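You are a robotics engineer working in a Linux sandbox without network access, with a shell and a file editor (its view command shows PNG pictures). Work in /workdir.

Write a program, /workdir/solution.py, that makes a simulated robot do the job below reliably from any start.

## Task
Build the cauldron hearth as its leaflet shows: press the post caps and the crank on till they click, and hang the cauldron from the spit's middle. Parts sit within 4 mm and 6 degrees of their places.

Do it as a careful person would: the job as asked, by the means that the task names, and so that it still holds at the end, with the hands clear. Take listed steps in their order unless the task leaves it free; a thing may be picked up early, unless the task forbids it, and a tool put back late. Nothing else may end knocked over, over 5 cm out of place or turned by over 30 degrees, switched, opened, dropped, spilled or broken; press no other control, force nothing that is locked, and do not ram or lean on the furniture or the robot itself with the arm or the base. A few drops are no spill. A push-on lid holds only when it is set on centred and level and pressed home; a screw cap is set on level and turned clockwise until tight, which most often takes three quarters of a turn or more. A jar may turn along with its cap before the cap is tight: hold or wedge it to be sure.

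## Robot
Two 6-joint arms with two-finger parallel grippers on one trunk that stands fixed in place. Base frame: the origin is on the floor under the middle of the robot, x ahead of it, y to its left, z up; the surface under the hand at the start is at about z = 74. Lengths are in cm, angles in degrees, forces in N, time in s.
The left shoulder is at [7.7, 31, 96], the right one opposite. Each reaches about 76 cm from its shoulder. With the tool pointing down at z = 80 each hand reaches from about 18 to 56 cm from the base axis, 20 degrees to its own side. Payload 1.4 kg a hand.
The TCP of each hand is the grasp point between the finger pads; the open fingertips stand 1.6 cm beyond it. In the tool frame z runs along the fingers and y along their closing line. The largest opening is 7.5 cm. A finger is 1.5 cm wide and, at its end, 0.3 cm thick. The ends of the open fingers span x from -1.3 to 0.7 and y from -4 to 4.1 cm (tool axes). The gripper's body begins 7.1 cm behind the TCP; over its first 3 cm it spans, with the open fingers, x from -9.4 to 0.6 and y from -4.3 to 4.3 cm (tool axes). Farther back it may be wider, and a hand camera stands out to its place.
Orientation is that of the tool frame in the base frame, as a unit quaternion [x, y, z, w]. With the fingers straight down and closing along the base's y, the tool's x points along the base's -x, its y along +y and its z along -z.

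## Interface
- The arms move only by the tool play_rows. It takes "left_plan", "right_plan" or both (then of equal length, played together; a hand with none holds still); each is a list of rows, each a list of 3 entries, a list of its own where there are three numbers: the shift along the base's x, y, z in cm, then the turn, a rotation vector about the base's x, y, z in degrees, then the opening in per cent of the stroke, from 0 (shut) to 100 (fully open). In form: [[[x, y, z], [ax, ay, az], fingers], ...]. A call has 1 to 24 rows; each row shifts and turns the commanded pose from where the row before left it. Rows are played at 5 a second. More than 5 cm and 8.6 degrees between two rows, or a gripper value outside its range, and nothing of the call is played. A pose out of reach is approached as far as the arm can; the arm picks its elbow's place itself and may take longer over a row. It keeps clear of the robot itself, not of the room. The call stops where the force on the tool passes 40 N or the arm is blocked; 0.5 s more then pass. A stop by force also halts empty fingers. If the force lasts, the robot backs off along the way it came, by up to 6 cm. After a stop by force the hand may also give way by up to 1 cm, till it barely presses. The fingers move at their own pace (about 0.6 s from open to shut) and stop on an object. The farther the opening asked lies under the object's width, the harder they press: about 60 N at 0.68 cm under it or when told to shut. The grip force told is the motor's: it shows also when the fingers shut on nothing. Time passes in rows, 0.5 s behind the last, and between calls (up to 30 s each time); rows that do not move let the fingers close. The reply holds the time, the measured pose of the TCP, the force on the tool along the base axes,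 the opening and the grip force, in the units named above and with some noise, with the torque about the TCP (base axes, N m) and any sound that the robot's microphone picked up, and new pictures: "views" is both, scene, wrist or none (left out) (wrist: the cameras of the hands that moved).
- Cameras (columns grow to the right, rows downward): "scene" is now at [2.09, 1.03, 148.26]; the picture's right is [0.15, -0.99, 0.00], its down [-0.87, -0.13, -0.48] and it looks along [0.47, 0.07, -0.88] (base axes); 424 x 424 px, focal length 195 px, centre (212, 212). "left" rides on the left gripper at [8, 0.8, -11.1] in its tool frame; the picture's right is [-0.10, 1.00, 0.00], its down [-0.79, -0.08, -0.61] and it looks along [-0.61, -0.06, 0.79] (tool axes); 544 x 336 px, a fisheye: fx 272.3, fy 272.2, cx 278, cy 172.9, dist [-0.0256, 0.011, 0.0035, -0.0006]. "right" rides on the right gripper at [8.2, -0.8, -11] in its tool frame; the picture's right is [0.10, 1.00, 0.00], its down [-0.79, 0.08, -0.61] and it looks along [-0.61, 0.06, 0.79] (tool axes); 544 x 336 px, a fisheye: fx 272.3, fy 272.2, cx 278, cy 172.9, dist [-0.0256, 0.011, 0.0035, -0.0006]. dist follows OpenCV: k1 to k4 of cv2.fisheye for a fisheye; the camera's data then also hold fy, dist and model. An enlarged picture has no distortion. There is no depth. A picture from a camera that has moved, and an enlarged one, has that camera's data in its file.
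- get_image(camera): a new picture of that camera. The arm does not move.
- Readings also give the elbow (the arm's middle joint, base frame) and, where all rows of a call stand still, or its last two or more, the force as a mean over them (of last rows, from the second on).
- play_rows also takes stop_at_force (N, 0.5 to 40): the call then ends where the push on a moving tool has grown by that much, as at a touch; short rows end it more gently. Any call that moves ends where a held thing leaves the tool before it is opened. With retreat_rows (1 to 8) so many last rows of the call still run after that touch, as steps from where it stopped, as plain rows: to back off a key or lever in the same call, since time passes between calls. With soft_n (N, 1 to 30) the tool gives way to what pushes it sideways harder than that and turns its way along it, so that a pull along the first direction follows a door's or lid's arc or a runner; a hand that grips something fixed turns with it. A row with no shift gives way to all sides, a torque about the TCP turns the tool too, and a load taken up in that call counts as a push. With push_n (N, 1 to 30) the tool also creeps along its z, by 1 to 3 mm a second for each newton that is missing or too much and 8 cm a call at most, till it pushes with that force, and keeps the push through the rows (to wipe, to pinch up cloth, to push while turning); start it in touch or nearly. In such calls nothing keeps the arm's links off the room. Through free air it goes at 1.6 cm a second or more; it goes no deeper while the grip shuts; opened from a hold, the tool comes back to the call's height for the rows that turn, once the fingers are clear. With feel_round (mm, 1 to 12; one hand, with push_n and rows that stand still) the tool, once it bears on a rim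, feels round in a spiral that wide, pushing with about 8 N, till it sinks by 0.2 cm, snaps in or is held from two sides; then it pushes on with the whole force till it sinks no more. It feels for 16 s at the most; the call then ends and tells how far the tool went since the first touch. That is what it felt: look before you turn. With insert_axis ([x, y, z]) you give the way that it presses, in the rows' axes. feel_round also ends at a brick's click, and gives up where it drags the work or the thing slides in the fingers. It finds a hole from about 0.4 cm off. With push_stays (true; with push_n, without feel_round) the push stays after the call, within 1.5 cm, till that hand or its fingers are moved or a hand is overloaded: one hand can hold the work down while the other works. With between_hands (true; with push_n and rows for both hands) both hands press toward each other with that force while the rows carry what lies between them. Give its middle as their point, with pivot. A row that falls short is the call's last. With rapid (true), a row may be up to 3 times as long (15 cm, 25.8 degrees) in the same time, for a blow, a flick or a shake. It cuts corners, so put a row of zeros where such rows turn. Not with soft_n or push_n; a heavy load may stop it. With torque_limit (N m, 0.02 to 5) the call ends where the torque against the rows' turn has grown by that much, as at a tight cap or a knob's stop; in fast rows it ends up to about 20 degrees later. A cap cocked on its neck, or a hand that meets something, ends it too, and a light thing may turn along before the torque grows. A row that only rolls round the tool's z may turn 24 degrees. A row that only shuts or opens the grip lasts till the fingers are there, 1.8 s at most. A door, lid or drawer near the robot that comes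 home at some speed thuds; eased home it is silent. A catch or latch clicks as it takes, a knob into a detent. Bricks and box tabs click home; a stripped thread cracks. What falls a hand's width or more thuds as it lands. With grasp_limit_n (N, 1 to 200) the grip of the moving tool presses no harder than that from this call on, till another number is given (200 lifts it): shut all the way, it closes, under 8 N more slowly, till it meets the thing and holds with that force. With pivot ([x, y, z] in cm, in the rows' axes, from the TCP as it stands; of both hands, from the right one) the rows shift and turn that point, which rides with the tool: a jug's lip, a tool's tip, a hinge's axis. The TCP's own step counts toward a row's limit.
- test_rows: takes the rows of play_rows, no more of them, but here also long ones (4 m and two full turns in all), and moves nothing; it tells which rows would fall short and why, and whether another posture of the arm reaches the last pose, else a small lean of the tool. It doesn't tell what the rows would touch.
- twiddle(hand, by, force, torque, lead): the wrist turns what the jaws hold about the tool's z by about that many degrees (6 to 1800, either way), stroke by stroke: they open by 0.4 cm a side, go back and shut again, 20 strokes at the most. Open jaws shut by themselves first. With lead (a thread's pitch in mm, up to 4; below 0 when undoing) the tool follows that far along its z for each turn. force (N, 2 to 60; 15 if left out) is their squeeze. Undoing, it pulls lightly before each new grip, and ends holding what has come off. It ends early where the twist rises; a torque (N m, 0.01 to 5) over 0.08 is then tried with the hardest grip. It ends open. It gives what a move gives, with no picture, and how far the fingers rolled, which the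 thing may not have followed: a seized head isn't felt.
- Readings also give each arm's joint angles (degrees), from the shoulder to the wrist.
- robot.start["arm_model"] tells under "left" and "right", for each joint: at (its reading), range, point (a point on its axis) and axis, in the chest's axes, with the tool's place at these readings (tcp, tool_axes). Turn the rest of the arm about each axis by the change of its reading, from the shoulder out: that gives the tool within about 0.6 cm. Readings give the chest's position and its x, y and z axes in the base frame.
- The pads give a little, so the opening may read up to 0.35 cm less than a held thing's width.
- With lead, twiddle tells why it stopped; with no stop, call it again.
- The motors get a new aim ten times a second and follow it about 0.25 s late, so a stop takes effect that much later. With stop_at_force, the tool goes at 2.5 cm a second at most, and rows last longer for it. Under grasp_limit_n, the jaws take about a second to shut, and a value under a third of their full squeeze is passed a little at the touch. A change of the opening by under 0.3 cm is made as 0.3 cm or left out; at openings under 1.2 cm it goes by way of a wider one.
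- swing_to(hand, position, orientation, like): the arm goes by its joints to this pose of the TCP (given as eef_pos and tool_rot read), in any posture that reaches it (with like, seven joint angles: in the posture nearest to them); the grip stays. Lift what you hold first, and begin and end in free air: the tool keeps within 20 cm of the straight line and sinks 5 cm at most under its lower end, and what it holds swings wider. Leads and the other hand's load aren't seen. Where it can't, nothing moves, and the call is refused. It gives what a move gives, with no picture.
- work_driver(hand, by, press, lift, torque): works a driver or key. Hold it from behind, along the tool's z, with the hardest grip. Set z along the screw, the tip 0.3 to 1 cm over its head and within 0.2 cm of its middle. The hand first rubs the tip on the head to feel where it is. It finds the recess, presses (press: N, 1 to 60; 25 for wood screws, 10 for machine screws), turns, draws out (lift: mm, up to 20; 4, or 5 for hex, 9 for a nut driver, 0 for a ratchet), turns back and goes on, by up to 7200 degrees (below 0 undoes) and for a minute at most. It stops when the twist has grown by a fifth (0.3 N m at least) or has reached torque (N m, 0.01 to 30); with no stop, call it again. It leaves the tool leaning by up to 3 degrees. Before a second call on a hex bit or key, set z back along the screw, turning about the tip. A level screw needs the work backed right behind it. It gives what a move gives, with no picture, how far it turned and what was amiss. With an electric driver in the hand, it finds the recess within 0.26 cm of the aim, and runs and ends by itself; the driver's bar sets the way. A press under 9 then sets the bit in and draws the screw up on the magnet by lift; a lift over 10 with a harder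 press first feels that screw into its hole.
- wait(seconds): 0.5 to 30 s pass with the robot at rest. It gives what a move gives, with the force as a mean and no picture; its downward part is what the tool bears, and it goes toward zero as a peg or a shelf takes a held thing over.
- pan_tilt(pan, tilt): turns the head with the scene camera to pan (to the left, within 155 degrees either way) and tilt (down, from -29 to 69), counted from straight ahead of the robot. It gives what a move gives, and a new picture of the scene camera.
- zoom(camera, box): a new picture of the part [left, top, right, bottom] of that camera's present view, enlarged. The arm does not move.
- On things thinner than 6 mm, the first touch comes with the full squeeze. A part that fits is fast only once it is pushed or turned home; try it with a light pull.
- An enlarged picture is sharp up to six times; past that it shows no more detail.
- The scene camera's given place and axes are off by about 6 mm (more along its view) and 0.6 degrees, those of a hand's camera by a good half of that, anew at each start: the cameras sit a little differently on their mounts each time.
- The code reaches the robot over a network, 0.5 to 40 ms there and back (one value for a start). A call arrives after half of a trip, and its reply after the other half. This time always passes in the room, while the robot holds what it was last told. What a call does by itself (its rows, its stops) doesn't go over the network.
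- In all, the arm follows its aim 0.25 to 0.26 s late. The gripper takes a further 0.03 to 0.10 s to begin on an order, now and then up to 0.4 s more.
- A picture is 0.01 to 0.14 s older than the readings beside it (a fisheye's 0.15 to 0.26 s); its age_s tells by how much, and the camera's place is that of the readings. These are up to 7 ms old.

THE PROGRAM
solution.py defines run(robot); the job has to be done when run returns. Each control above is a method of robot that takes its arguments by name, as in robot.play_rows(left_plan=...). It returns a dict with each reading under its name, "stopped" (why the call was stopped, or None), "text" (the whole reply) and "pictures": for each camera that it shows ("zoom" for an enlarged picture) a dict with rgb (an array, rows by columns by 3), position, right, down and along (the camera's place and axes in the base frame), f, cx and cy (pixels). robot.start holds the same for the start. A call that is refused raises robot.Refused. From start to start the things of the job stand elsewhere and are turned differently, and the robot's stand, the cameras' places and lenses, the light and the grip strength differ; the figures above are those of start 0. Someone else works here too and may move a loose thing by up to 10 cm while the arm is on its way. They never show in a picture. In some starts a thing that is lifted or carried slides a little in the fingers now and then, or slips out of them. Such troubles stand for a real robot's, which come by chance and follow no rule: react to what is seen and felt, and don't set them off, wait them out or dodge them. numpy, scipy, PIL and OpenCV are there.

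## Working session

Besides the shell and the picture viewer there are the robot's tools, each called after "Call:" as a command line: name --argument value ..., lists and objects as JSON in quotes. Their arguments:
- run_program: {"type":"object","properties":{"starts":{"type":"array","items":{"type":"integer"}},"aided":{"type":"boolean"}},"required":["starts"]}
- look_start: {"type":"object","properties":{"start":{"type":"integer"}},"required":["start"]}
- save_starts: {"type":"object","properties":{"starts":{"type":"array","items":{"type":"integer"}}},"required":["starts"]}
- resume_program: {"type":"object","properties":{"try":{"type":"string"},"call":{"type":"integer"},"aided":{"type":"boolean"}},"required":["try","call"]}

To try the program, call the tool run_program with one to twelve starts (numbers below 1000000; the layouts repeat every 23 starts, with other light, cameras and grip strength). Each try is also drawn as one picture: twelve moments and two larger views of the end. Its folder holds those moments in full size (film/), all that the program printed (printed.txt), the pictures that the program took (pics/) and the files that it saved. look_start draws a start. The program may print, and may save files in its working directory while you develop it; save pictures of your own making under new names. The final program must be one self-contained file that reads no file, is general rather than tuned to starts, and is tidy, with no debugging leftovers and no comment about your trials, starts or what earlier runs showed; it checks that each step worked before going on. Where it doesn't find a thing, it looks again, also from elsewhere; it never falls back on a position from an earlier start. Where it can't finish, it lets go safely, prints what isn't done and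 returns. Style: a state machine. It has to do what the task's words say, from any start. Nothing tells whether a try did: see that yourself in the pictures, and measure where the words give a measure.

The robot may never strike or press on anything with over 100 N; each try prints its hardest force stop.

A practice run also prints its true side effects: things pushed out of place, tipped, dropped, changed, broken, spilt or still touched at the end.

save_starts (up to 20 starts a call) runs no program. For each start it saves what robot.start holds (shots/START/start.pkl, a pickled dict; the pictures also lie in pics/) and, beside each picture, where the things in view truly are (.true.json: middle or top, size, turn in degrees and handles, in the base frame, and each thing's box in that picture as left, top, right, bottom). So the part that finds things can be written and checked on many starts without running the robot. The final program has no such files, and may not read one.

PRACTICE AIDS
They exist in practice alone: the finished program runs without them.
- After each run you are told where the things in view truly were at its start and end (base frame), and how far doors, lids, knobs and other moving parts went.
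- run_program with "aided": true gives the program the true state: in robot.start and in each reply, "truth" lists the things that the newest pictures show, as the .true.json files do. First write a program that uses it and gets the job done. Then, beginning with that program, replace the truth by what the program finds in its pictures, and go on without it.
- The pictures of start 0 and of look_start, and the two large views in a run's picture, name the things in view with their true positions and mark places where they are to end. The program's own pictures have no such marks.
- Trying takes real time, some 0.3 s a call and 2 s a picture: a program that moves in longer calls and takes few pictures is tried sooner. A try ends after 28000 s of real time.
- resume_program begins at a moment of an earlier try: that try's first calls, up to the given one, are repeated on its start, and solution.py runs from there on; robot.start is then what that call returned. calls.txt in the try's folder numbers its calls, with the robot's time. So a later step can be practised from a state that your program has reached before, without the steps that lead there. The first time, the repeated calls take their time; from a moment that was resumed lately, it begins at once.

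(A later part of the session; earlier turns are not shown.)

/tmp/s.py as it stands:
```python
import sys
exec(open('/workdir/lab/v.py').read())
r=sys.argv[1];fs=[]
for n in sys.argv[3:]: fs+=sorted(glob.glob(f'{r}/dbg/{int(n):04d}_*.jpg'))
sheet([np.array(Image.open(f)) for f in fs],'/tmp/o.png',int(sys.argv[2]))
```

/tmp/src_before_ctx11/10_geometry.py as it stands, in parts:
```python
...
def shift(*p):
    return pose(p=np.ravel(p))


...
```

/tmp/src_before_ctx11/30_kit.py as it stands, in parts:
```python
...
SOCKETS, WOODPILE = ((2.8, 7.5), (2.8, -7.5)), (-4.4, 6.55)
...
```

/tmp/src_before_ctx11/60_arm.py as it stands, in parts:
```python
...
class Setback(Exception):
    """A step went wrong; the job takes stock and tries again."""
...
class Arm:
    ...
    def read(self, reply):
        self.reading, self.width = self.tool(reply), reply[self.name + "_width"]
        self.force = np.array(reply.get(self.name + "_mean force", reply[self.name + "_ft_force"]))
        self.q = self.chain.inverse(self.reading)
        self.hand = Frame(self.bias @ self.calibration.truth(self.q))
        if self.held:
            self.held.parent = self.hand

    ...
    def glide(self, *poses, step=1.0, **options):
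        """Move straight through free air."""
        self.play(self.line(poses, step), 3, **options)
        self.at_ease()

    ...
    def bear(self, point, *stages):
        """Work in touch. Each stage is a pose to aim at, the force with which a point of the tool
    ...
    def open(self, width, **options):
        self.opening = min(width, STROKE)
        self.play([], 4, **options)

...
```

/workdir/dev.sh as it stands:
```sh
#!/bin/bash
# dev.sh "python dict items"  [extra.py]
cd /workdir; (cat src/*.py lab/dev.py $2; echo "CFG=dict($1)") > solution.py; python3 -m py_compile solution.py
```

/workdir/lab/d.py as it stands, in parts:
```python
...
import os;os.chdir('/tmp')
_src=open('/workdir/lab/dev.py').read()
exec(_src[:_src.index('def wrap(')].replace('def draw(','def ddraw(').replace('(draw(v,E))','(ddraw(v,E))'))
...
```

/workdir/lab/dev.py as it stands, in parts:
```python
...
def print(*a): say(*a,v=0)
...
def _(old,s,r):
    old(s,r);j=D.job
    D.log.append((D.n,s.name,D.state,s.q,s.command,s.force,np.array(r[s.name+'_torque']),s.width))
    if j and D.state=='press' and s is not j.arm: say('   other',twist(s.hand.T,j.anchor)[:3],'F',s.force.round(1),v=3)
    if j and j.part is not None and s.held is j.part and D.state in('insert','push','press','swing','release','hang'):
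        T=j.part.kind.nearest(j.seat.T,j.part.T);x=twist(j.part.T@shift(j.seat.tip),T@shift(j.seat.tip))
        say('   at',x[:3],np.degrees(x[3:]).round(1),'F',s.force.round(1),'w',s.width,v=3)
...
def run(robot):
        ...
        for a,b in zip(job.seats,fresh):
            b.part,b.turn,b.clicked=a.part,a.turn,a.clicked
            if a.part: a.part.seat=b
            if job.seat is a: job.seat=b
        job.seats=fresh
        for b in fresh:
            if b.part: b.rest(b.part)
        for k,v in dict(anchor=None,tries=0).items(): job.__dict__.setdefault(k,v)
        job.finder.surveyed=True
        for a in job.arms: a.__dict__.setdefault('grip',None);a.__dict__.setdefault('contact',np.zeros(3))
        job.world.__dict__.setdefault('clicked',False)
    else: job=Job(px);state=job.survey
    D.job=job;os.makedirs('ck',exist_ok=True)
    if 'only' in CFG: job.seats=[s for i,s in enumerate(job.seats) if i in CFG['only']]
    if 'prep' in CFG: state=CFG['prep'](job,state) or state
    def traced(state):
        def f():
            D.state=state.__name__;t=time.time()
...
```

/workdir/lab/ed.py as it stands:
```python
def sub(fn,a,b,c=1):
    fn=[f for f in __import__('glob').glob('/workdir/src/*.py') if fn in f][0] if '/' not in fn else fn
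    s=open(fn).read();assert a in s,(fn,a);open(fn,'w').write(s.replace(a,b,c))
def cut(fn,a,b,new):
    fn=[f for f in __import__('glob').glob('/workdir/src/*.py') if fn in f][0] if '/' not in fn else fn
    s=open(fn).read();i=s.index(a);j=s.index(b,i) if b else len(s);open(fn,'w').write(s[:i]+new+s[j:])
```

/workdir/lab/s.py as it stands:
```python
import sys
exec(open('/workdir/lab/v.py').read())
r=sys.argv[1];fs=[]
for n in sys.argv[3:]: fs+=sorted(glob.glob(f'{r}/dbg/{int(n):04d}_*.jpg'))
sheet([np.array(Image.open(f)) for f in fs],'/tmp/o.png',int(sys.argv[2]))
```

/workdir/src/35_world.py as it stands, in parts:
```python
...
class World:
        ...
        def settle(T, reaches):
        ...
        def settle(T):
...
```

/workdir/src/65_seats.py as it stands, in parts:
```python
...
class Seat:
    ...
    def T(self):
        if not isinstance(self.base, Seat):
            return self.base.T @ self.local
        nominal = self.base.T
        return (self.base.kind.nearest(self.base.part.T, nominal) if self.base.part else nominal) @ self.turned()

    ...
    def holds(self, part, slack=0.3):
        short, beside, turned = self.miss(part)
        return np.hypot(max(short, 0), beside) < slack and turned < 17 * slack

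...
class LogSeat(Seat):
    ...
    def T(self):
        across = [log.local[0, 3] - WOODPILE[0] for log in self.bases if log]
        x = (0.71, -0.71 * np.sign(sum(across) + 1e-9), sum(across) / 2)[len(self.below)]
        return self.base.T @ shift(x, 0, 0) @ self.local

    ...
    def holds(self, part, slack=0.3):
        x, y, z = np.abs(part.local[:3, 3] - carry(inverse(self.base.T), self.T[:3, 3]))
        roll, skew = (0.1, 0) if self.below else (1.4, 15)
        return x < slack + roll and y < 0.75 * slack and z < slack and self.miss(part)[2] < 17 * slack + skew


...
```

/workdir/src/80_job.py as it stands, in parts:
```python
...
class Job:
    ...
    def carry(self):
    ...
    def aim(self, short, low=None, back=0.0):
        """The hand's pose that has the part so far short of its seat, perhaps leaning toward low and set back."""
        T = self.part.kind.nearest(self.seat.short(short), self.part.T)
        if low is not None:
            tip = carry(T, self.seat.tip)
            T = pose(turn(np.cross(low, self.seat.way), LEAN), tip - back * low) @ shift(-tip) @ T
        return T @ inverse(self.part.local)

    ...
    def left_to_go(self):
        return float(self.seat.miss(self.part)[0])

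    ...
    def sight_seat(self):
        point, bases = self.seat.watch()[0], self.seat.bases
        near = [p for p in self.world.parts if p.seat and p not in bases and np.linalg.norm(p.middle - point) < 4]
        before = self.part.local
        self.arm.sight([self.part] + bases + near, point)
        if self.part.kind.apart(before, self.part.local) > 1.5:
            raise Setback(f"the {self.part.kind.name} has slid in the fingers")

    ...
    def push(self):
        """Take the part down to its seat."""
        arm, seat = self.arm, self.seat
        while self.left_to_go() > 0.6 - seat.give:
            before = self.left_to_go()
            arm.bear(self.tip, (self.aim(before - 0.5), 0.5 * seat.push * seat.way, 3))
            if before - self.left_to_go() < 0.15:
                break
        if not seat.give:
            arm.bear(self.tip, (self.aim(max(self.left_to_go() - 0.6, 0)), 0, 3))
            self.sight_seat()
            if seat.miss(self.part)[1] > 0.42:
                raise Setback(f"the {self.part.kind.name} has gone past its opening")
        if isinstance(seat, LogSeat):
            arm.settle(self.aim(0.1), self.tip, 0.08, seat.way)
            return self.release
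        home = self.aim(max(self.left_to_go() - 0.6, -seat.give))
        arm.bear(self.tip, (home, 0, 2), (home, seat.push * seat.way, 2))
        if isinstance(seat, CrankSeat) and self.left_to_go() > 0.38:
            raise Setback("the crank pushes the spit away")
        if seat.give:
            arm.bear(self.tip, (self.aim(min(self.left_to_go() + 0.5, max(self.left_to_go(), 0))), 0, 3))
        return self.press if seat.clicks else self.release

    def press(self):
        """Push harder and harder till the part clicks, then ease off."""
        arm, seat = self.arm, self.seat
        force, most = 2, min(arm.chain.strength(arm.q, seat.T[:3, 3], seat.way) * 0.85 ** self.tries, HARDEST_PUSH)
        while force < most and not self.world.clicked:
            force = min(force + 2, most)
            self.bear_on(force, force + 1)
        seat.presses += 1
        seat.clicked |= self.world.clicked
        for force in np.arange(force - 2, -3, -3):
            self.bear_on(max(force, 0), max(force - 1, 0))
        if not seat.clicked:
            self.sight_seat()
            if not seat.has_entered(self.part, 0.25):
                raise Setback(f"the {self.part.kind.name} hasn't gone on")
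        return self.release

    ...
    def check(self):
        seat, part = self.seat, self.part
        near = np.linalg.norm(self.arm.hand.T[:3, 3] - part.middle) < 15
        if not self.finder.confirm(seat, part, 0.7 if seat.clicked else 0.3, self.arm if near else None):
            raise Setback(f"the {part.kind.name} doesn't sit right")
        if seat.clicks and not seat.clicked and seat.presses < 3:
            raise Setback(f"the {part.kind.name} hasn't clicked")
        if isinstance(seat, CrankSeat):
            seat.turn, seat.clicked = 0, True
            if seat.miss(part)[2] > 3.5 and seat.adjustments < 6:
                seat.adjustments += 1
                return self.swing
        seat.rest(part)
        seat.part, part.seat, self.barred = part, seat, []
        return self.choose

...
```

```bash
cd /workdir && python3 - <<'E'
exec(open('/workdir/lab/ed.py').read())
sub('80_','''        if isinstance(seat, LogSeat):
            arm.settle(self.aim(0.1), self.tip, 0.08, seat.way)
            return self.release
''','''        if isinstance(seat, LogSeat):
            if self.left_to_go() > 0.45 and len(seat.below) == 1 and seat.adjustments < 3:
                return self.roll_aside
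            arm.settle(self.aim(0.1), self.tip, 0.08, seat.way)
            return self.release
''')
sub('80_','''    def press(self):
''','''    def roll_aside(self):
        """The first log lies in the second one's way: roll it over to the pins, as if under a palm."""
        arm, seat = self.arm, self.seat
        seat.adjustments += 1
        over = shift(1.8 * (carry(seat.base.T, (*WOODPILE, seat.local[2, 3])) - seat.T[:3, 3]))
        arm.bear(self.tip, (over @ self.aim(1.3), seat.way, 8))
        arm.glide(over @ self.aim(seat.depth + 1), step=0.5)
        self.sight_seat()
        return self.insert

    def press(self):
''')
sub('80_','''        if seat.clicks and not seat.clicked and seat.presses < 3:
''','''        if isinstance(seat, LogSeat) and not all(below.holds(below.part, 0.45) for below in seat.below):
            for below in seat.below:
                below.part.seat = below.part = None
            raise Setback("a log below has shifted")
        if seat.clicks and not seat.clicked and seat.presses < 3:
''')
sub('/workdir/lab/dev.py',"        job.finder.surveyed=True\n","        job.finder.surveyed=True;job.finder.__dict__.setdefault('in_vain',[])\n        for p in job.world.parts: p.__dict__.setdefault('origin',p.local);p.__dict__.setdefault('backing',1.0)\n")
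sub('/workdir/lab/dev.py',"in('insert','push','press','swing','release','hang')","in('insert','push','press','swing','release','hang','roll_aside')")
E
python3 - <<'E'
class A: pass
b=A();b.part=A();p=b.part;p.seat=b
b.part.seat = b.part = None
print(p.seat,b.part)
E
ls runs/037_start116/ck | sed -n 1,40p | tr '\n' ' '; grep -n "placed log\|plan log" runs/037_start116/full.txt runs/034_start94/full.txt | cut -c1-120
```

```text
None None
0054_inspect.pkl 0112_choose.pkl 0131_choose.pkl 0144_carry.pkl 0147_recover.pkl 0151_choose.pkl 0174_carry.pkl 0178_recover.pkl 0180_carry.pkl 0197_carry.pkl 0199_insert.pkl 0214_push.pkl 0221_choose.pkl 0234_carry.pkl 0236_insert.pkl 0251_push.pkl 0258_choose.pkl 0271_carry.pkl 0273_insert.pkl 0286_push.pkl 0296_choose.pkl 0306_carry.pkl 0308_insert.pkl 0316_push.pkl 0332_choose.pkl 0344_carry.pkl 0346_insert.pkl 0362_push.pkl 0369_choose.pkl 0379_carry.pkl 0381_insert.pkl 0393_push.pkl 0401_choose.pkl 0411_carry.pkl 0413_insert.pkl 0425_push.pkl 0432_choose.pkl 0449_carry.pkl 0452_insert.pkl 0466_push.pkl runs/037_start116/full.txt:140:258 plan log left w 5.40 pad [-0.3 0.2 -0.] z [0. 0. -1.] off 3.00
runs/037_start116/full.txt:170:296 placed log miss [0.11 0.65 1.24] true off [-0.5 -0.1 0.] 560s
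runs/037_start116/full.txt:172:296 plan log left w 5.40 pad [0.3 -0.2 0.] z [0. 0. -1.] off 3.00
runs/037_start116/full.txt:202:332 placed log miss [0.13 0.24 0.76] true off [1.3 -0.1 0.] 614s
runs/037_start116/full.txt:204:332 plan log right w 5.40 pad [0. 0.4 -0.] z [0. 0. -1.] off 3.00
runs/037_start116/full.txt:234:369 placed log miss [0.08 0.09 0.24] true off [0.1 0. -0.1] 662s
runs/034_start94/full.txt:103:153 plan log left w 5.40 pad [0. 0.4 -0.] z [0. 0. -1.] off 3.00
runs/034_start94/full.txt:130:187 placed log miss [0.18 0.7 0.21] true off [-0.6 -0.1 0.] 321s
runs/034_start94/full.txt:132:187 plan log left w 5.40 pad [-0.3 0.2 -0.] z [0. 0. -1.] off 3.00
runs/034_start94/full.txt:164:225 placed log miss [0.09 0.18 0.98] true off [0. -0.1 0.] 380s
runs/034_start94/full.txt:166:225 plan log left w 5.40 pad [-0.3 -0.2 0.] z [0. 0. -1.] off 3.00
runs/034_start94/full.txt:199:266 placed log miss [0.06 0.05 1.09] true off [0.1 -0. -0.] 426s
```

```bash
cd /workdir && ./dev.sh "v=0,resume='/workdir/runs/037_start116/ck/0308_insert.pkl',only=range(5)"
```

```text
(no output)
```

Call:
resume_program --try "runs/037_start116" --call 308 --aided true

```text
start 116: the program ran to its end; ended at 728 s after 82 calls; force stops 0; side effects: none; picture: runs/039_start116/film.png
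truly, at the start (base frame, cm): flame light middle [61.5, 23.1, 76.4], turned 106.0 degrees; fire ring middle [41.3, 40.8, 74.7], turned -39.0 degrees; forked post middle [56.1, 27.0, 83.0], turned -90.0 degrees; forked post middle [56.1, 21.2, 83.0], turned 0.0 degrees; spit bar middle [44.8, -33.0, 76.5], turned -90.0 degrees; big spit gear middle [55.3, -26.9, 77.4], turned 180.0 degrees; little spit gear middle [55.3, -21.4, 76.6], turned 180.0 degrees; hook cauldron middle [42.5, 23.7, 79.9], turned 179.0 degrees; fire log middle [34.5, 6.5, 75.6], turned 179.0 degrees; fire log middle [34.5, -3.0, 75.6], turned 179.0 degrees; fire log middle [34.5, -12.5, 75.6], turned 179.0 degrees; little pumpkin middle [31.6, 14.0, 77.2], turned 121.0 degrees; little toadstool middle [40.7, -19.2, 77.4], turned -74.0 degrees; post cap middle [38.0, 30.9, 75.7], turned 130.0 degrees; post cap middle [29.2, 20.1, 75.6], turned -93.0 degrees; spit crank middle [47.2, -24.0, 75.7], turned 0.0 degrees
truly, at the end (base frame, cm): flame light middle [51.1, -3.0, 78.4], turned -11.0 degrees; fire ring middle [51.0, -3.1, 77.8], turned -15.0 degrees; forked post middle [46.7, 20.4, 75.9], turned -13.0 degrees; forked post middle [56.1, 21.2, 83.0], turned 0.0 degrees; spit bar middle [44.8, -33.0, 76.5], turned -90.0 degrees; big spit gear middle [55.3, -26.9, 77.4], turned 180.0 degrees; little spit gear middle [55.3, -21.4, 76.6], turned 180.0 degrees; hook cauldron middle [42.5, 23.7, 79.9], turned 179.0 degrees; fire log middle [44.6, 3.4, 77.8], turned 1.0 degrees; fire log middle [43.3, 3.4, 77.8], turned 1.0 degrees; fire log middle [43.9, 3.5, 78.9], turned 1.0 degrees; little pumpkin middle [31.6, 14.0, 77.2], turned 121.0 degrees; little toadstool middle [40.7, -19.2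, 77.4], turned -75.0 degrees; post cap middle [38.0, 30.9, 75.7], turned 129.0 degrees; post cap middle [29.2, 20.1, 75.6], turned -93.0 degrees; spit crank middle [47.2, -24.0, 75.7], turned 0.0 degrees
390 the hearth is built
```

```bash
cd /workdir; cut -c1-120 runs/039_start116/full.txt | head -50
```

```text
310 see log [0.88 0.98 0.92] h 0.16 p 0.00 0.2 e [0.05 0.09 -0.03] tilt 90.3/90 ray 0.3%
311 at [0.04 -0.08 3.49] [-0.3 0. 0.1] F [0.2 -0.4 0.6] w 5.31
312 see log [0.88 0.99 0.9] h 0.05 p 0.01 0.1 e [0.09 0.1 -0.06] tilt 90.3/90 ray 0.7%
313 at [0.01 0.07 2.68] [-0.1 0. 0.1] F [0.3 -0.2 0.6] w 5.31
314 at [-0.07 0.08 2.53] [0.2 -0. -0.3] F [-1.4 1. 0.] w 5.31
315 at [-0.03 0.03 2.53] [0.1 -0. 0.1] F [-1. 0.6 -0.2] w 5.31
316 see log [0.84 0.98 0.92] h 0.13 p 0.00 0.3 e [0.08 0.09 -0.03] tilt 89.9/90 ray 0.5%
317 at [0.04 0.04 2.38] [-0. 0. 0.2] F [0.6 -0.3 0.4] w 5.31
318 at [0.03 0.04 2.37] [-0. 0. 0.2] F [-0.1 -0.1 0.3] w 5.31
319 at [-0.01 -0.07 1.03] [0.1 -0. -0.3] F [1. -0.6 0.3] w 5.31
319 - insert 8s
320 at [0.03 -0.07 0.94] [-0.1 0. -0.3] F [-0.6 -0.2 2.4] w 5.31
321 at [0.04 -0.08 0.93] [0.1 -0. -0.3] F [-1.8 0.5 2.1] w 5.31
322 see log [0.89 0.89 0.95] h 0.11 p 0.01 0.8 e [-0.78 0.06 0.98] tilt 90.3/90 ray -7.9%
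322 - push 4s
323 at [0.82 0.11 1.04] [0.3 -0. -0.3] F [-2.4 0.9 0.7] w 5.31
324 at [1.23 -0.05 2.63] [0.1 -0. -0.2] F [-0.1 0.1 -0.8] w 5.31
325 see log [0.88 0.99 0.98] h 0.19 p 0.01 0.3 e [0.14 0.11 -0.06] tilt 89.9/91 ray 0.9%
325 - roll_aside 4s
326 see log [0.88 0.99 0.97] h 0.00 p 0.00 0.2 e [0.14 0.11 -0.05] tilt 89.9/91 ray 0.9%
327 at [0.07 0.05 3.18] [0.1 -0. -0.3] F [1.8 -1.2 -0.3] w 5.31
328 see log [0.87 0.99 0.98] h 0.19 p 0.00 0.2 e [0.11 0.08 -0.04] tilt 89.7/91 ray 0.7%
329 at [0.03 0. 2.78] [-0.1 0. 0.1] F [0.2 0.2 0.2] w 5.31
330 at [-0.01 0.05 2.62] [-0.1 0. 0.1] F [-0.1 0.1 0.2] w 5.31
331 see log [0.86 0.97 0.98] h 0.06 p 0.00 0.2 e [0.15 0.09 -0.13] tilt 90.1/90 ray 1.3%
332 at [0.01 -0.07 2.23] [-0. 0. -0.] F [-1.4 0.9 0.3] w 5.31
333 at [0.03 -0.06 2.27] [0.1 -0. -0.1] F [1. -0.6 -0.4] w 5.31
334 at [0.03 -0.06 2.27] [0.1 -0. -0.1] F [0.7 -0.4 -0.1] w 5.31
335 at [-0.02 0.06 2.27] [-0. 0. 0.1] F [1.7 -1.3 -0.1] w 5.31
336 at [0.11 -0.08 1.39] [-0. 0. 0.] F [0.7 -0.1 0.4] w 5.31
336 - insert 8s
337 at [0.1 -0.05 0.92] [0.1 -0. 0.] F [1. -0.2 0.3] w 5.31
338 at [0.07 -0.04 0.6] [-0. 0. 0.] F [0.7 0. 0.4] w 5.31
339 at [0.09 -0.08 0.2] [-0.2 0. -0.] F [-0.6 0.7 0.5] w 5.31
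340 see log [0.9 0.92 1. ] h 0.05 p 0.01 0.4 e [-1.28 0.14 0.22] tilt 90.4/90 ray -7.3%
341 at [0.11 -0.06 0.25] [0. -0. 0.2] F [1.3 -0.7 -0.4] w 5.31
342 at [0.08 -0.04 0.14] [-0. 0. -0.2] F [1. -0.6 0.3] w 5.31
343 at [0.11 0. 0.13] [0. -0. -0.1] F [-0.2 0.5 -0.2] w 5.31
344 at [0.1 -0.01 0.13] [0. -0. -0.1] F [1.4 -0.7 -0.3] w 5.31
344 - push 7s
345 at [0.17 0.04 0.13] [0. -0. 0.1] F [-0.8 0.5 0.1] w 5.31
347 - release 2s
348 see log [0.93 0.86 0.98] h 0.04 p 0.02 1.1 e [-1.43 0.14 0.06] tilt 90.6/90 ray -5.9%
348 miss [0.06 0.07 0.92]
348 miss [0.05 0.14 1.72]
348 placed log miss [0.05 0.14 1.72] true off [1.4 -0.2 0.] 193s
348 - choose 0s
348 plan log right w 5.40 pad [0.2 0.3 -0.] z [0. 0. -1.] off 3.00
352 see log [0. 0.94] h 0.12 p 0.27 2.0 e [-0.32 0.09 0.03] tilt 90.1/90 ray -1.0%
354 see log [0.97 0.87] h 0.18 p 0.21 0.3 e [-0.12 0.12 0.1] tilt 90.0/90 ray -0.9%
```

```bash
cd /workdir && for d in runs/037_* runs/039_*; do rm -rf $d/pics $d/see $d/loc; done; ./dev.sh "v=0" && df -h . | tail -1
```

```text
/dev/vda        252G   32G   50G  39% /
```

Call:
run_program --starts '[138,139,140,141,142,143,144,145,146,147]' --aided true

```text
start 138: the program ran to its end; ended at 1353 s after 767 calls; force stops 0; side effects: none; picture: runs/040_start138/film.png
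truly, at the start (base frame, cm): flame light middle [38.9, 18.5, 76.8], turned 100.0 degrees; fire ring middle [55.4, 43.7, 74.7], turned 94.0 degrees; forked post middle [56.1, 32.0, 83.0], turned -90.0 degrees; forked post middle [56.1, 26.2, 83.0], turned 0.0 degrees; spit bar middle [44.8, -28.0, 76.5], turned -90.0 degrees; big spit gear middle [55.3, -21.9, 77.4], turned 180.0 degrees; little spit gear middle [55.3, -16.4, 76.6], turned 180.0 degrees; hook cauldron middle [49.8, 20.9, 79.9], turned -131.0 degrees; fire log middle [34.5, 11.5, 75.6], turned 177.0 degrees; fire log middle [34.5, 2.0, 75.6], turned 177.0 degrees; fire log middle [34.5, -7.5, 75.6], turned 177.0 degrees; little pumpkin middle [34.0, -21.5, 77.2], turned -6.0 degrees; little toadstool middle [61.8, -28.7, 75.4], turned -86.0 degrees; post cap middle [32.5, 34.4, 76.0], turned -19.0 degrees; post cap middle [61.1, 27.2, 75.8], turned 142.0 degrees; spit crank middle [47.2, -19.0, 75.7], turned 0.0 degrees
truly, at the end (base frame, cm): flame light middle [51.1, 2.1, 78.4], turned 131.0 degrees; fire ring middle [51.2, 2.1, 77.8], turned 48.0 degrees; forked post middle [51.1, -5.5, 83.6], turned -90.0 degrees; forked post middle [51.1, 9.5, 83.6], turned -90.0 degrees; spit bar middle [51.1, 1.7, 90.1], turned 0.0 degrees; big spit gear middle [51.1, -7.0, 90.0], turned 180.0 degrees; little spit gear middle [51.1, -7.8, 90.0], turned 180.0 degrees; hook cauldron middle [51.1, 2.0, 85.9], turned -90.0 degrees; fire log middle [44.6, 8.4, 77.8], turned 50.0 degrees; fire log middle [43.1, 8.5, 77.8], turned 0.0 degrees; fire log middle [43.9, 8.6, 78.9], turned 0.0 degrees; little pumpkin middle [43.9, -7.0, 77.8], turned -36.0 degrees; little toadstool middle [43.5, -1.0, 78.0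], turned -94.0 degrees; post cap middle [51.1, -5.5, 91.9], turned -90.0 degrees; post cap middle [51.1, 9.5, 91.9], turned 90.0 degrees; spit crank middle [51.1, -10.4, 88.7], turned 179.0 degrees
314 setback: the pumpkin isn't where it was
767 the hearth is built

start 139: the program ran to its end; ended at 1611 s after 918 calls; force stops 0; side effects: none; picture: runs/040_start139/film.png
truly, at the start (base frame, cm): flame light middle [61.5, 23.1, 76.4], turned 106.0 degrees; fire ring middle [41.3, 40.8, 74.7], turned -39.0 degrees; forked post middle [56.1, 27.0, 83.0], turned -90.0 degrees; forked post middle [56.1, 21.2, 83.0], turned 0.0 degrees; spit bar middle [44.8, -33.0, 76.5], turned -90.0 degrees; big spit gear middle [55.3, -26.9, 77.4], turned 180.0 degrees; little spit gear middle [55.3, -21.4, 76.6], turned 180.0 degrees; hook cauldron middle [42.5, 23.7, 79.9], turned 179.0 degrees; fire log middle [34.5, 6.5, 75.6], turned 179.0 degrees; fire log middle [34.5, -3.0, 75.6], turned 179.0 degrees; fire log middle [34.5, -12.5, 75.6], turned 179.0 degrees; little pumpkin middle [31.6, 14.0, 77.2], turned 121.0 degrees; little toadstool middle [40.7, -19.2, 77.4], turned -74.0 degrees; post cap middle [38.0, 30.9, 75.7], turned 130.0 degrees; post cap middle [29.2, 20.1, 75.6], turned -93.0 degrees; spit crank middle [47.2, -24.0, 75.7], turned 0.0 degrees
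truly, at the end (base frame, cm): flame light middle [51.1, -3.0, 78.4], turned 68.0 degrees; fire ring middle [51.1, -3.1, 77.8], turned -16.0 degrees; forked post middle [51.1, 4.5, 83.6], turned -90.0 degrees; forked post middle [51.1, -10.5, 83.6], turned 90.0 degrees; spit bar middle [51.0, -3.3, 90.1], turned 0.0 degrees; big spit gear middle [51.0, -12.0, 90.0], turned 180.0 degrees; little spit gear middle [51.0, -12.8, 90.0], turned 180.0 degrees; hook cauldron middle [51.1, -3.1, 85.9], turned -90.0 degrees; fire log middle [44.6, 3.5, 77.8], turned 165.0 degrees; fire log middle [43.2, 3.5, 77.8], turned -1.0 degrees; fire log middle [43.9, 3.6, 78.9], turned 112.0 degrees; little pumpkin middle [43.9, -12.0, 77.8], turned 97.0 degrees; little toadstool middle [43.5, -6.0, 78.0], turned -106.0 degrees; post cap middle [51.1, -10.5, 91.9], turned 90.0 degrees; post cap middle [51.1, 4.5, 91.9], turned -90.0 degrees; spit crank middle [51.0, -15.3, 88.7], turned 3.0 degrees
572 setback: the cap can't be put on as it is held
918 the hearth is built

start 140: the program ran to its end; ended at 1463 s after 846 calls; force stops 0; side effects: none; picture: runs/040_start140/film.png
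truly, at the start (base frame, cm): flame light middle [33.4, 23.5, 76.8], turned 179.0 degrees; fire ring middle [63.9, 41.0, 74.7], turned 42.0 degrees; forked post middle [56.1, 37.0, 83.0], turned -90.0 degrees; forked post middle [56.1, 31.2, 83.0], turned 0.0 degrees; spit bar middle [44.8, -23.0, 76.5], turned -90.0 degrees; big spit gear middle [55.3, -16.9, 77.4], turned 180.0 degrees; little spit gear middle [55.3, -11.4, 76.6], turned 180.0 degrees; hook cauldron middle [40.3, 26.7, 79.9], turned 78.0 degrees; fire log middle [34.5, 16.5, 75.6], turned 176.0 degrees; fire log middle [34.5, 7.0, 75.6], turned 176.0 degrees; fire log middle [34.5, -2.5, 75.6], turned 176.0 degrees; little pumpkin middle [32.8, -10.6, 77.2], turned -132.0 degrees; little toadstool middle [40.8, -17.8, 77.4], turned 93.0 degrees; post cap middle [42.0, 35.8, 76.0], turned 6.0 degrees; post cap middle [27.2, 29.5, 74.8], turned 171.0 degrees; spit crank middle [47.2, -14.0, 75.7], turned 0.0 degrees
truly, at the end (base frame, cm): flame light middle [51.0, 7.0, 78.4], turned -140.0 degrees; fire ring middle [51.1, 7.1, 77.8], turned 59.0 degrees; forked post middle [51.1, -0.5, 83.6], turned -90.0 degrees; forked post middle [51.1, 14.5, 83.6], turned -90.0 degrees; spit bar middle [51.1, 6.7, 90.1], turned 180.0 degrees; big spit gear middle [51.1, -2.0, 90.0], turned -180.0 degrees; little spit gear middle [51.1, -2.8, 90.0], turned -180.0 degrees; hook cauldron middle [51.1, 7.2, 85.9], turned -90.0 degrees; fire log middle [44.6, 13.5, 77.8], turned 114.0 degrees; fire log middle [43.1, 13.5, 77.8], turned 0.0 degrees; fire log middle [43.9, 13.5, 78.9], turned 178.0 degrees; little pumpkin middle [43.9, -2.0, 77.8], turned -67.0 degrees; little toadstool middle [43.5, 4.0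, 78.0], turned 89.0 degrees; post cap middle [51.1, 14.5, 91.9], turned -90.0 degrees; post cap middle [51.1, -0.5, 91.9], turned -90.0 degrees; spit crank middle [51.1, -5.3, 88.7], turned 175.0 degrees
487 setback: the cap can't be put on as it is held
648 setback: the crank isn't where it was
846 the hearth is built

start 141: the program ran to its end; ended at 1364 s after 786 calls; force stops 0; side effects: none; picture: runs/040_start141/film.png
truly, at the start (base frame, cm): flame light middle [54.4, 20.9, 76.8], turned -25.0 degrees; fire ring middle [29.8, 44.9, 75.6], turned 95.0 degrees; forked post middle [51.1, 42.0, 83.0], turned -90.0 degrees; forked post middle [51.1, 36.2, 83.0], turned 0.0 degrees; spit bar middle [39.8, -18.0, 76.5], turned -90.0 degrees; big spit gear middle [50.3, -11.9, 77.4], turned 180.0 degrees; little spit gear middle [50.3, -6.4, 76.6], turned 180.0 degrees; hook cauldron middle [29.7, 29.2, 79.9], turned -87.0 degrees; fire log middle [29.5, 21.5, 75.6], turned 178.0 degrees; fire log middle [29.5, 12.0, 75.6], turned 178.0 degrees; fire log middle [29.5, 2.5, 75.6], turned 178.0 degrees; little pumpkin middle [30.4, -9.9, 77.2], turned -91.0 degrees; little toadstool middle [39.1, -14.2, 77.4], turned 7.0 degrees; post cap middle [54.5, 49.5, 75.1], turned 95.0 degrees; post cap middle [54.7, 37.6, 76.0], turned 114.0 degrees; spit crank middle [42.2, -9.0, 75.7], turned 0.0 degrees
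truly, at the end (base frame, cm): flame light middle [46.1, 12.0, 78.4], turned -53.0 degrees; fire ring middle [46.0, 11.9, 77.8], turned -59.0 degrees; forked post middle [46.1, 4.5, 83.6], turned -90.0 degrees; forked post middle [46.1, 19.5, 83.6], turned -90.0 degrees; spit bar middle [46.1, 11.7, 90.1], turned 0.0 degrees; big spit gear middle [46.2, 3.0, 90.0], turned -180.0 degrees; little spit gear middle [46.2, 2.2, 90.0], turned -180.0 degrees; hook cauldron middle [46.1, 12.1, 85.9], turned -90.0 degrees; fire log middle [39.6, 18.5, 77.8], turned 115.0 degrees; fire log middle [38.1, 18.4, 77.8], turned 0.0 degrees; fire log middle [38.9, 18.5, 78.9], turned 178.0 degrees; little pumpkin middle [38.9, 3.0, 77.8], turned -81.0 degrees; little toadstool middle [38.5, 9.0, 78.0], turned 1.0 degrees; post cap middle [46.1, 4.5, 91.9], turned 90.0 degrees; post cap middle [46.1, 19.5, 91.9], turned 90.0 degrees; spit crank middle [46.2, -0.3, 88.7], turned 19.0 degrees
566 setback: the fingers missed the little gear
705 setback: the cauldron can't be put on as it is held
786 the hearth is built

start 142: the program ran to its end; ended at 1459 s after 849 calls; force stops 0; side effects: none; picture: runs/040_start142/film.png
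truly, at the start (base frame, cm): flame light middle [29.6, 27.9, 76.8], turned 130.0 degrees; fire ring middle [52.7, 45.9, 74.7], turned 58.0 degrees; forked post middle [51.1, 37.0, 83.0], turned -90.0 degrees; forked post middle [51.1, 31.2, 83.0], turned 0.0 degrees; spit bar middle [39.8, -23.0, 76.5], turned -90.0 degrees; big spit gear middle [50.3, -16.9, 77.4], turned 180.0 degrees; little spit gear middle [50.3, -11.4, 76.6], turned 180.0 degrees; hook cauldron middle [44.4, 27.7, 79.9], turned 103.0 degrees; fire log middle [29.5, 16.5, 75.6], turned 177.0 degrees; fire log middle [29.5, 7.0, 75.6], turned 177.0 degrees; fire log middle [29.5, -2.5, 75.6], turned 176.0 degrees; little pumpkin middle [26.3, -17.0, 77.2], turned 176.0 degrees; little toadstool middle [33.9, -16.7, 77.4], turned -113.0 degrees; post cap middle [37.5, 50.7, 75.1], turned 175.0 degrees; post cap middle [35.6, 23.4, 76.0], turned 20.0 degrees; spit crank middle [42.2, -14.0, 75.7], turned 0.0 degrees
truly, at the end (base frame, cm): flame light middle [46.1, 7.0, 78.4], turned 173.0 degrees; fire ring middle [46.2, 6.9, 77.8], turned 0.0 degrees; forked post middle [46.1, -0.5, 83.6], turned -90.0 degrees; forked post middle [46.1, 14.5, 83.6], turned -90.0 degrees; spit bar middle [46.2, 6.6, 90.1], turned 0.0 degrees; big spit gear middle [46.2, -2.0, 90.0], turned -180.0 degrees; little spit gear middle [46.2, -2.8, 90.0], turned -180.0 degrees; hook cauldron middle [46.2, 7.1, 85.9], turned -90.0 degrees; fire log middle [39.7, 13.4, 77.8], turned 1.0 degrees; fire log middle [38.2, 13.6, 77.8], turned 0.0 degrees; fire log middle [38.9, 13.4, 78.9], turned 114.0 degrees; little pumpkin middle [38.9, -2.0, 77.8], turned -156.0 degrees; little toadstool middle [38.5, 4.0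, 78.0], turned -166.0 degrees; post cap middle [46.1, -0.5, 91.9], turned 90.0 degrees; post cap middle [46.1, 14.5, 91.9], turned 90.0 degrees; spit crank middle [46.2, -5.4, 88.7], turned 38.0 degrees
524 setback: the cap hasn't clicked
566 setback: the cap hasn't clicked
736 setback: the left arm fell short
849 the hearth is built

start 143: the program ran to its end; ended at 1449 s after 845 calls; force stops 0; side effects: none; picture: runs/040_start143/film.png
truly, at the start (base frame, cm): flame light middle [26.1, 23.4, 76.8], turned 44.0 degrees; fire ring middle [42.5, 35.3, 74.7], turned 5.0 degrees; forked post middle [51.1, 27.0, 83.0], turned -90.0 degrees; forked post middle [51.1, 21.2, 83.0], turned 0.0 degrees; spit bar middle [39.8, -33.0, 76.5], turned -90.0 degrees; big spit gear middle [50.3, -26.9, 77.4], turned 180.0 degrees; little spit gear middle [50.3, -21.4, 76.6], turned 180.0 degrees; hook cauldron middle [47.5, 14.0, 79.9], turned -166.0 degrees; fire log middle [29.5, 6.5, 75.6], turned 177.0 degrees; fire log middle [29.5, -3.0, 75.6], turned 177.0 degrees; fire log middle [29.5, -12.5, 75.6], turned 176.0 degrees; little pumpkin middle [25.4, -23.6, 77.2], turned -148.0 degrees; little toadstool middle [32.7, -19.7, 77.4], turned -157.0 degrees; post cap middle [49.4, 36.6, 75.1], turned -77.0 degrees; post cap middle [35.7, 13.4, 76.0], turned 115.0 degrees; spit crank middle [42.2, -24.0, 75.7], turned 0.0 degrees
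truly, at the end (base frame, cm): flame light middle [46.1, -2.9, 78.4], turned 107.0 degrees; fire ring middle [46.1, -3.0, 77.8], turned 30.0 degrees; forked post middle [46.1, -10.4, 83.6], turned -90.0 degrees; forked post middle [46.1, 4.6, 83.6], turned -90.0 degrees; spit bar middle [46.2, -3.2, 90.1], turned 0.0 degrees; big spit gear middle [46.2, -11.9, 90.0], turned -180.0 degrees; little spit gear middle [46.2, -12.7, 90.0], turned -180.0 degrees; hook cauldron middle [46.1, -2.8, 85.9], turned -90.0 degrees; fire log middle [39.6, 3.6, 77.8], turned 26.0 degrees; fire log middle [38.1, 3.5, 77.8], turned 159.0 degrees; fire log middle [38.9, 3.6, 78.9], turned 0.0 degrees; little pumpkin middle [38.9, -11.9, 77.8], turned -50.0 degrees; little toadstool middle [38.5, -5.9, 78.0], turned 165.0 degrees; post cap middle [46.1, -10.4, 91.9], turned -90.0 degrees; post cap middle [46.1, 4.6, 91.9], turned 90.0 degrees; spit crank middle [46.2, -15.2, 88.7], turned 178.0 degrees
670 setback: the little gear doesn't go in
845 the hearth is built

start 144: the program ran to its end; ended at 3181 s after 1489 calls; force stops 0; side effects: none; picture: runs/040_start144/film.png
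truly, at the start (base frame, cm): flame light middle [23.8, 17.1, 76.4], turned -25.0 degrees; fire ring middle [42.8, 47.0, 74.7], turned -177.0 degrees; forked post middle [51.1, 32.0, 83.0], turned -90.0 degrees; forked post middle [51.1, 26.2, 83.0], turned 0.0 degrees; spit bar middle [39.8, -28.0, 76.5], turned -90.0 degrees; big spit gear middle [50.3, -21.9, 77.4], turned 180.0 degrees; little spit gear middle [50.3, -16.4, 76.6], turned 180.0 degrees; hook cauldron middle [52.2, 19.8, 79.9], turned 9.0 degrees; fire log middle [29.5, 11.5, 75.6], turned 176.0 degrees; fire log middle [29.5, 2.0, 75.6], turned 176.0 degrees; fire log middle [29.5, -7.5, 75.6], turned 176.0 degrees; little pumpkin middle [26.0, -21.1, 77.2], turned 43.0 degrees; little toadstool middle [24.4, -14.0, 76.5], turned -71.0 degrees; post cap middle [23.5, 34.2, 75.1], turned 105.0 degrees; post cap middle [25.8, 5.4, 76.0], turned 104.0 degrees; spit crank middle [42.2, -19.0, 75.7], turned 0.0 degrees
truly, at the end (base frame, cm): flame light middle [46.1, 2.0, 78.4], turned -145.0 degrees; fire ring middle [46.2, 2.0, 77.8], turned 60.0 degrees; forked post middle [46.1, -5.5, 83.6], turned -90.0 degrees; forked post middle [46.1, 9.5, 83.6], turned -90.0 degrees; spit bar middle [46.1, 1.7, 90.1], turned 1.0 degrees; big spit gear middle [46.1, -7.0, 90.0], turned -180.0 degrees; little spit gear middle [46.1, -7.8, 90.0], turned 180.0 degrees; hook cauldron middle [45.8, 2.3, 85.4], turned 92.0 degrees; fire log middle [39.6, 8.6, 77.8], turned 116.0 degrees; fire log middle [38.1, 8.4, 77.8], turned 0.0 degrees; fire log middle [38.9, 8.6, 78.9], turned 178.0 degrees; little pumpkin middle [38.9, -7.0, 77.8], turned 67.0 degrees; little toadstool middle [38.5, -0.9, 78.0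], turned -29.0 degrees; post cap middle [46.1, -5.5, 91.9], turned 90.0 degrees; post cap middle [46.1, 9.5, 91.9], turned 90.0 degrees; spit crank middle [46.2, -10.3, 88.7], turned 1.0 degrees
122 setback: the ring isn't where it was
484 setback: the cap can't be put on as it is held
735 setback: the cauldron doesn't sit right
916 setback: the cauldron isn't to be found
1109 setback: the cauldron isn't to be found
1292 setback: the cauldron isn't to be found
1483 setback: the cauldron isn't to be found
1489 not done: cauldron

start 145: the program ran to its end; ended at 1325 s after 774 calls; force stops 0; side effects: none; picture: runs/040_start145/film.png
truly, at the start (base frame, cm): flame light middle [35.6, 22.6, 76.8], turned -166.0 degrees; fire ring middle [37.7, 45.0, 74.7], turned 137.0 degrees; forked post middle [51.1, 32.0, 83.0], turned -90.0 degrees; forked post middle [51.1, 26.2, 83.0], turned 0.0 degrees; spit bar middle [39.8, -28.0, 76.5], turned -90.0 degrees; big spit gear middle [50.3, -21.9, 77.4], turned 180.0 degrees; little spit gear middle [50.3, -16.4, 76.6], turned 180.0 degrees; hook cauldron middle [50.3, 20.0, 79.9], turned -70.0 degrees; fire log middle [29.5, 11.5, 75.6], turned 178.0 degrees; fire log middle [29.5, 2.0, 75.6], turned 178.0 degrees; fire log middle [29.5, -7.5, 75.6], turned 178.0 degrees; little pumpkin middle [24.5, -4.6, 76.3], turned 178.0 degrees; little toadstool middle [34.5, -16.6, 77.4], turned -143.0 degrees; post cap middle [56.4, 34.4, 75.5], turned 12.0 degrees; post cap middle [30.6, 21.6, 76.0], turned -85.0 degrees; spit crank middle [42.2, -19.0, 75.7], turned 0.0 degrees
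truly, at the end (base frame, cm): flame light middle [46.1, 2.0, 78.4], turned 111.0 degrees; fire ring middle [46.0, 2.0, 77.8], turned 15.0 degrees; forked post middle [46.1, -5.5, 83.6], turned -90.0 degrees; forked post middle [46.1, 9.5, 83.6], turned -89.0 degrees; spit bar middle [46.1, 1.7, 90.1], turned 0.0 degrees; big spit gear middle [46.2, -7.1, 90.0], turned -180.0 degrees; little spit gear middle [46.2, -7.9, 90.0], turned -180.0 degrees; hook cauldron middle [46.1, 2.1, 85.9], turned -90.0 degrees; fire log middle [39.6, 8.5, 77.8], turned 0.0 degrees; fire log middle [38.2, 8.6, 77.8], turned 0.0 degrees; fire log middle [38.9, 8.5, 78.9], turned 153.0 degrees; little pumpkin middle [38.9, -7.0, 77.8], turned -142.0 degrees; little toadstool middle [38.5, -1.0, 78.0], turned -60.0 degrees; post cap middle [46.1, -5.5, 91.9], turned -89.0 degrees; post cap middle [46.1, 9.5, 91.9], turned -89.0 degrees; spit crank middle [46.2, -10.3, 88.7], turned 165.0 degrees
774 the hearth is built

start 146: the program ran to its end; ended at 1418 s after 801 calls; force stops 0; side effects: none; picture: runs/040_start146/film.png
truly, at the start (base frame, cm): flame light middle [25.6, 20.8, 76.8], turned 81.0 degrees; fire ring middle [38.8, 28.7, 75.6], turned 14.0 degrees; forked post middle [51.1, 27.0, 83.0], turned -90.0 degrees; forked post middle [51.1, 21.2, 83.0], turned 0.0 degrees; spit bar middle [39.8, -33.0, 76.5], turned -90.0 degrees; big spit gear middle [50.3, -26.9, 77.4], turned 180.0 degrees; little spit gear middle [50.3, -21.4, 76.6], turned 180.0 degrees; hook cauldron middle [50.3, 15.0, 79.9], turned -70.0 degrees; fire log middle [29.5, 6.5, 75.6], turned 179.0 degrees; fire log middle [29.5, -3.0, 75.6], turned 179.0 degrees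; fire log middle [29.5, -12.5, 75.6], turned 179.0 degrees; little pumpkin middle [21.3, -22.0, 75.9], turned 48.0 degrees; little toadstool middle [29.0, -28.9, 77.4], turned -4.0 degrees; post cap middle [36.0, 36.0, 75.1], turned -84.0 degrees; post cap middle [33.5, 12.8, 76.0], turned 24.0 degrees; spit crank middle [42.2, -24.0, 75.7], turned 0.0 degrees
truly, at the end (base frame, cm): flame light middle [46.1, -3.0, 78.4], turned 152.0 degrees; fire ring middle [46.1, -3.0, 77.8], turned 45.0 degrees; forked post middle [46.1, -10.5, 83.6], turned -90.0 degrees; forked post middle [46.1, 4.5, 83.6], turned -90.0 degrees; spit bar middle [46.2, -3.3, 90.1], turned 0.0 degrees; big spit gear middle [46.2, -12.0, 90.0], turned -180.0 degrees; little spit gear middle [46.2, -12.8, 90.0], turned -180.0 degrees; hook cauldron middle [46.2, -3.0, 85.9], turned -90.0 degrees; fire log middle [39.7, 3.5, 77.8], turned 114.0 degrees; fire log middle [38.2, 3.6, 77.8], turned 0.0 degrees; fire log middle [38.9, 3.5, 78.9], turned 178.0 degrees; little pumpkin middle [38.9, -12.0, 77.8], turned -53.0 degrees; little toadstool middle [38.5, -6.0, 78.0], turned 45.0 degrees; post cap middle [46.1, -10.5, 91.9], turned 90.0 degrees; post cap middle [46.1, 4.5, 91.9], turned 90.0 degrees; spit crank middle [46.2, -15.3, 88.7], turned 176.0 degrees
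801 the hearth is built

start 147: the program ran to its end; ended at 1278 s after 737 calls; force stops 0; side effects: none; picture: runs/040_start147/film.png
truly, at the start (base frame, cm): flame light middle [47.2, 33.2, 76.8], turned 78.0 degrees; fire ring middle [62.2, 45.6, 74.7], turned 112.0 degrees; forked post middle [56.1, 37.0, 83.0], turned -90.0 degrees; forked post middle [56.1, 31.2, 83.0], turned 0.0 degrees; spit bar middle [44.8, -23.0, 76.5], turned -90.0 degrees; big spit gear middle [55.3, -16.9, 77.4], turned 180.0 degrees; little spit gear middle [55.3, -11.4, 76.6], turned 180.0 degrees; hook cauldron middle [48.7, 24.6, 79.9], turned 124.0 degrees; fire log middle [34.5, 16.5, 75.6], turned 177.0 degrees; fire log middle [34.5, 7.0, 75.6], turned 177.0 degrees; fire log middle [34.5, -2.5, 75.6], turned 177.0 degrees; little pumpkin middle [31.9, -10.5, 77.2], turned -113.0 degrees; little toadstool middle [32.6, -16.4, 77.4], turned 162.0 degrees; post cap middle [30.9, 36.9, 76.0], turned 126.0 degrees; post cap middle [38.6, 22.7, 76.0], turned 89.0 degrees; spit crank middle [47.2, -14.0, 75.7], turned 0.0 degrees
truly, at the end (base frame, cm): flame light middle [51.1, 7.0, 78.4], turned 82.0 degrees; fire ring middle [51.2, 7.0, 77.8], turned 59.0 degrees; forked post middle [51.1, -0.5, 83.6], turned -90.0 degrees; forked post middle [51.1, 14.5, 83.6], turned -90.0 degrees; spit bar middle [51.1, 6.7, 90.1], turned 0.0 degrees; big spit gear middle [51.1, -2.0, 90.0], turned -180.0 degrees; little spit gear middle [51.1, -2.8, 90.0], turned -180.0 degrees; hook cauldron middle [51.1, 6.9, 85.9], turned -89.0 degrees; fire log middle [44.6, 13.5, 77.8], turned 114.0 degrees; fire log middle [43.1, 13.5, 77.8], turned 0.0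 degrees; fire log middle [43.9, 13.6, 78.9], turned 178.0 degrees; little pumpkin middle [43.9, -2.0, 77.8], turned -53.0 degrees; little toadstool middle [43.5, 4.0, 78.0], turned -120.0 degrees; post cap middle [51.1, -0.5, 91.9], turned -90.0 degrees; post cap middle [51.1, 14.5, 91.9], turned 89.0 degrees; spit crank middle [51.1, -5.3, 88.7], turned 20.0 degrees
655 setback: the cauldron can't be put on as it is held
737 the hearth is built
```

```bash
cd /workdir; grep -n "cauldron" runs/040_start144/full.txt | grep -v guess | cut -d: -f2- | cut -c1-150 | head -34; python3 lab/s.py runs/040_start144 4 $(ls runs/040_start144/dbg | cut -c1-4 | sort -u | awk '$1>=690 && $1<=745' | head -16)
```

```text
76 inspect cauldron True [0.67 0.86] [52.4 18.4 79.9] e [0.35 -0.03 0.01] tilt 0.3/0 ray 0.6%
694 plan cauldron left w 0.38 pad [-0.5 0. 8.9] z [0.1 -0.3 -0.9] off 3.00
698 see cauldron [0.94 0.82] h 0.10 p 0.15 0.3 e [0.32 -0.16 0.03] tilt 0.1/0 ray 0.5%
700 see cauldron [0.94 0.83] h 0.02 p 0.01 0.1 e [0.33 -0.17 0.02] tilt 0.1/0 ray 0.6%
706 see cauldron [0.88 0.83] h 0.08 p 0.01 0.3 e [0.3 -0.13 0.01] tilt 0.9/1 ray 0.6%
711 see cauldron [0.93 0.82 0.63] h 0.02 p 0.02 0.1 e [0.04 0.05 -0.05] tilt 0.6/0 ray 0.4%
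714 see cauldron [0.91 0.81 0.73] h 0.11 p 0.01 0.1 e [-0.01 0.08 0.02] tilt 0.4/0 ray -0.2%
717 see cauldron [0.93 0.81 0.71] h 0.03 p 0.01 0.0 e [0.01 0.05 -0.02] tilt 0.2/0 ray 0.1%
720 see cauldron [0.94 0.82 0.82] h 0.04 p 0.01 0.1 e [0. 0. 0.] tilt 0.2/0 ray -0.0%
723 see cauldron [0.86 0.82 0.82] h 0.16 p 0.02 0.1 e [0.12 -0.03 -0.2] tilt 0.2/0 ray 1.4%
726 see cauldron [0.84 0.83 0.6] h 0.03 p 0.01 0.0 e [0.12 -0.04 -0.22] tilt 0.3/0 ray 1.5%
731 see cauldron [0.91 0.44 0.75] h 0.22 p 0.20 0.5 e [0.33 -0.1 0.34] tilt 2.1/11 ray -0.3%
733 see cauldron [0.91 0.33 0.88] h 0.12 p 0.15 1.1 e [0.47 0.03 0.26] tilt 0.6/11 ray -0.1%
735 see cauldron [0.93 0.36 0.77] h 0.04 p 0.11 1.1 e [0.31 -0.38 0.36] tilt 2.2/11 ray -1.2%
735 setback: the cauldron doesn't sit right
745 inspect cauldron False [0.3 0.17] [46. 1.4 79.] e [0.31 0.54 -6.41] tilt 108.2/11 ray 16.7%
759 inspect cauldron False [0.28 0.24] [47.9 -0.3 81.8] e [2.25 -1.15 -3.61] tilt 47.0/11 ray 15.2%
763 inspect cauldron False [-0.15 0.24] [37.1 6.7 81.5] e [-8.6 5.78 -3.94] tilt 158.5/11 ray -14.4%
770 inspect cauldron False [0.15 0.18] [43.9 1.3 82.1] e [-1.8 0.39 -3.28] tilt 0.9/11 ray -0.3%
785 inspect cauldron False [0.04 0.18] [45.2 2.1 82.2] e [-0.52 1.26 -3.25] tilt 1.5/11 ray 1.0%
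798 inspect cauldron False [0.27 0.19] [45.4 -0.1 82.1] e [-0.31 -1.03 -3.31] tilt 0.8/11 ray 7.8%
815 inspect cauldron False [0.28 0.21] [43.6 2.7 79.6] e [-2.07 1.86 -5.83] tilt 110.2/11 ray 18.1%
827 inspect cauldron False [-0.38 0.15] [49.3 -6.8 80.1] e [3.66 -7.68 -5.33] tilt 83.7/11 ray 15.5%
844 inspect cauldron False [-0.55 0.13] [40.3 -12.4 82.1] e [-5.37 -13.28 -3.3] tilt 1.2/11 ray 16.6%
868 inspect cauldron False [0.73 0. ] [15.4 10.6 77.3] e [-30.25 9.74 -8.08] tilt 132.7/11 ray 103.8%
894 inspect cauldron False [-0.27 0.18] [39.1 6.4 82.1] e [-6.6 5.5 -3.32] tilt 1.3/11 ray -19.0%
916 inspect cauldron False [-0.72 0.16] [55. -12.2 80.1] e [ 9.32 -13.04 -5.35] tilt 25.7/11 ray 23.6%
916 setback: the cauldron isn't to be found
935 inspect cauldron False [-0.35 0.12] [37.8 6.4 80.] e [-7.91 5.5 -5.44] tilt 130.9/11 ray 7.1%
940 inspect cauldron False [0.07 0.27] [47.9 1.3 82.4] e [2.25 0.44 -3.01] tilt 5.1/11 ray 6.5%
948 inspect cauldron False [0.3 0.24] [44.4 2.1 79.1] e [-1.3 1.21 -6.3] tilt 106.9/11 ray 15.9%
966 inspect cauldron False [0.22 0.19] [47.4 1.6 79.1] e [1.7 0.76 -6.28] tilt 103.9/11 ray 21.3%
980 inspect cauldron False [0.24 0.2] [45.9 -0.1 82.2] e [0.2 -1.02 -3.23] tilt 1.6/11 ray 8.3%
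995 inspect cauldron False [0.11 0.18] [45.6 1.7 82.] e [-0.06 0.82 -3.4] tilt 0.7/11 ray 2.1%
```

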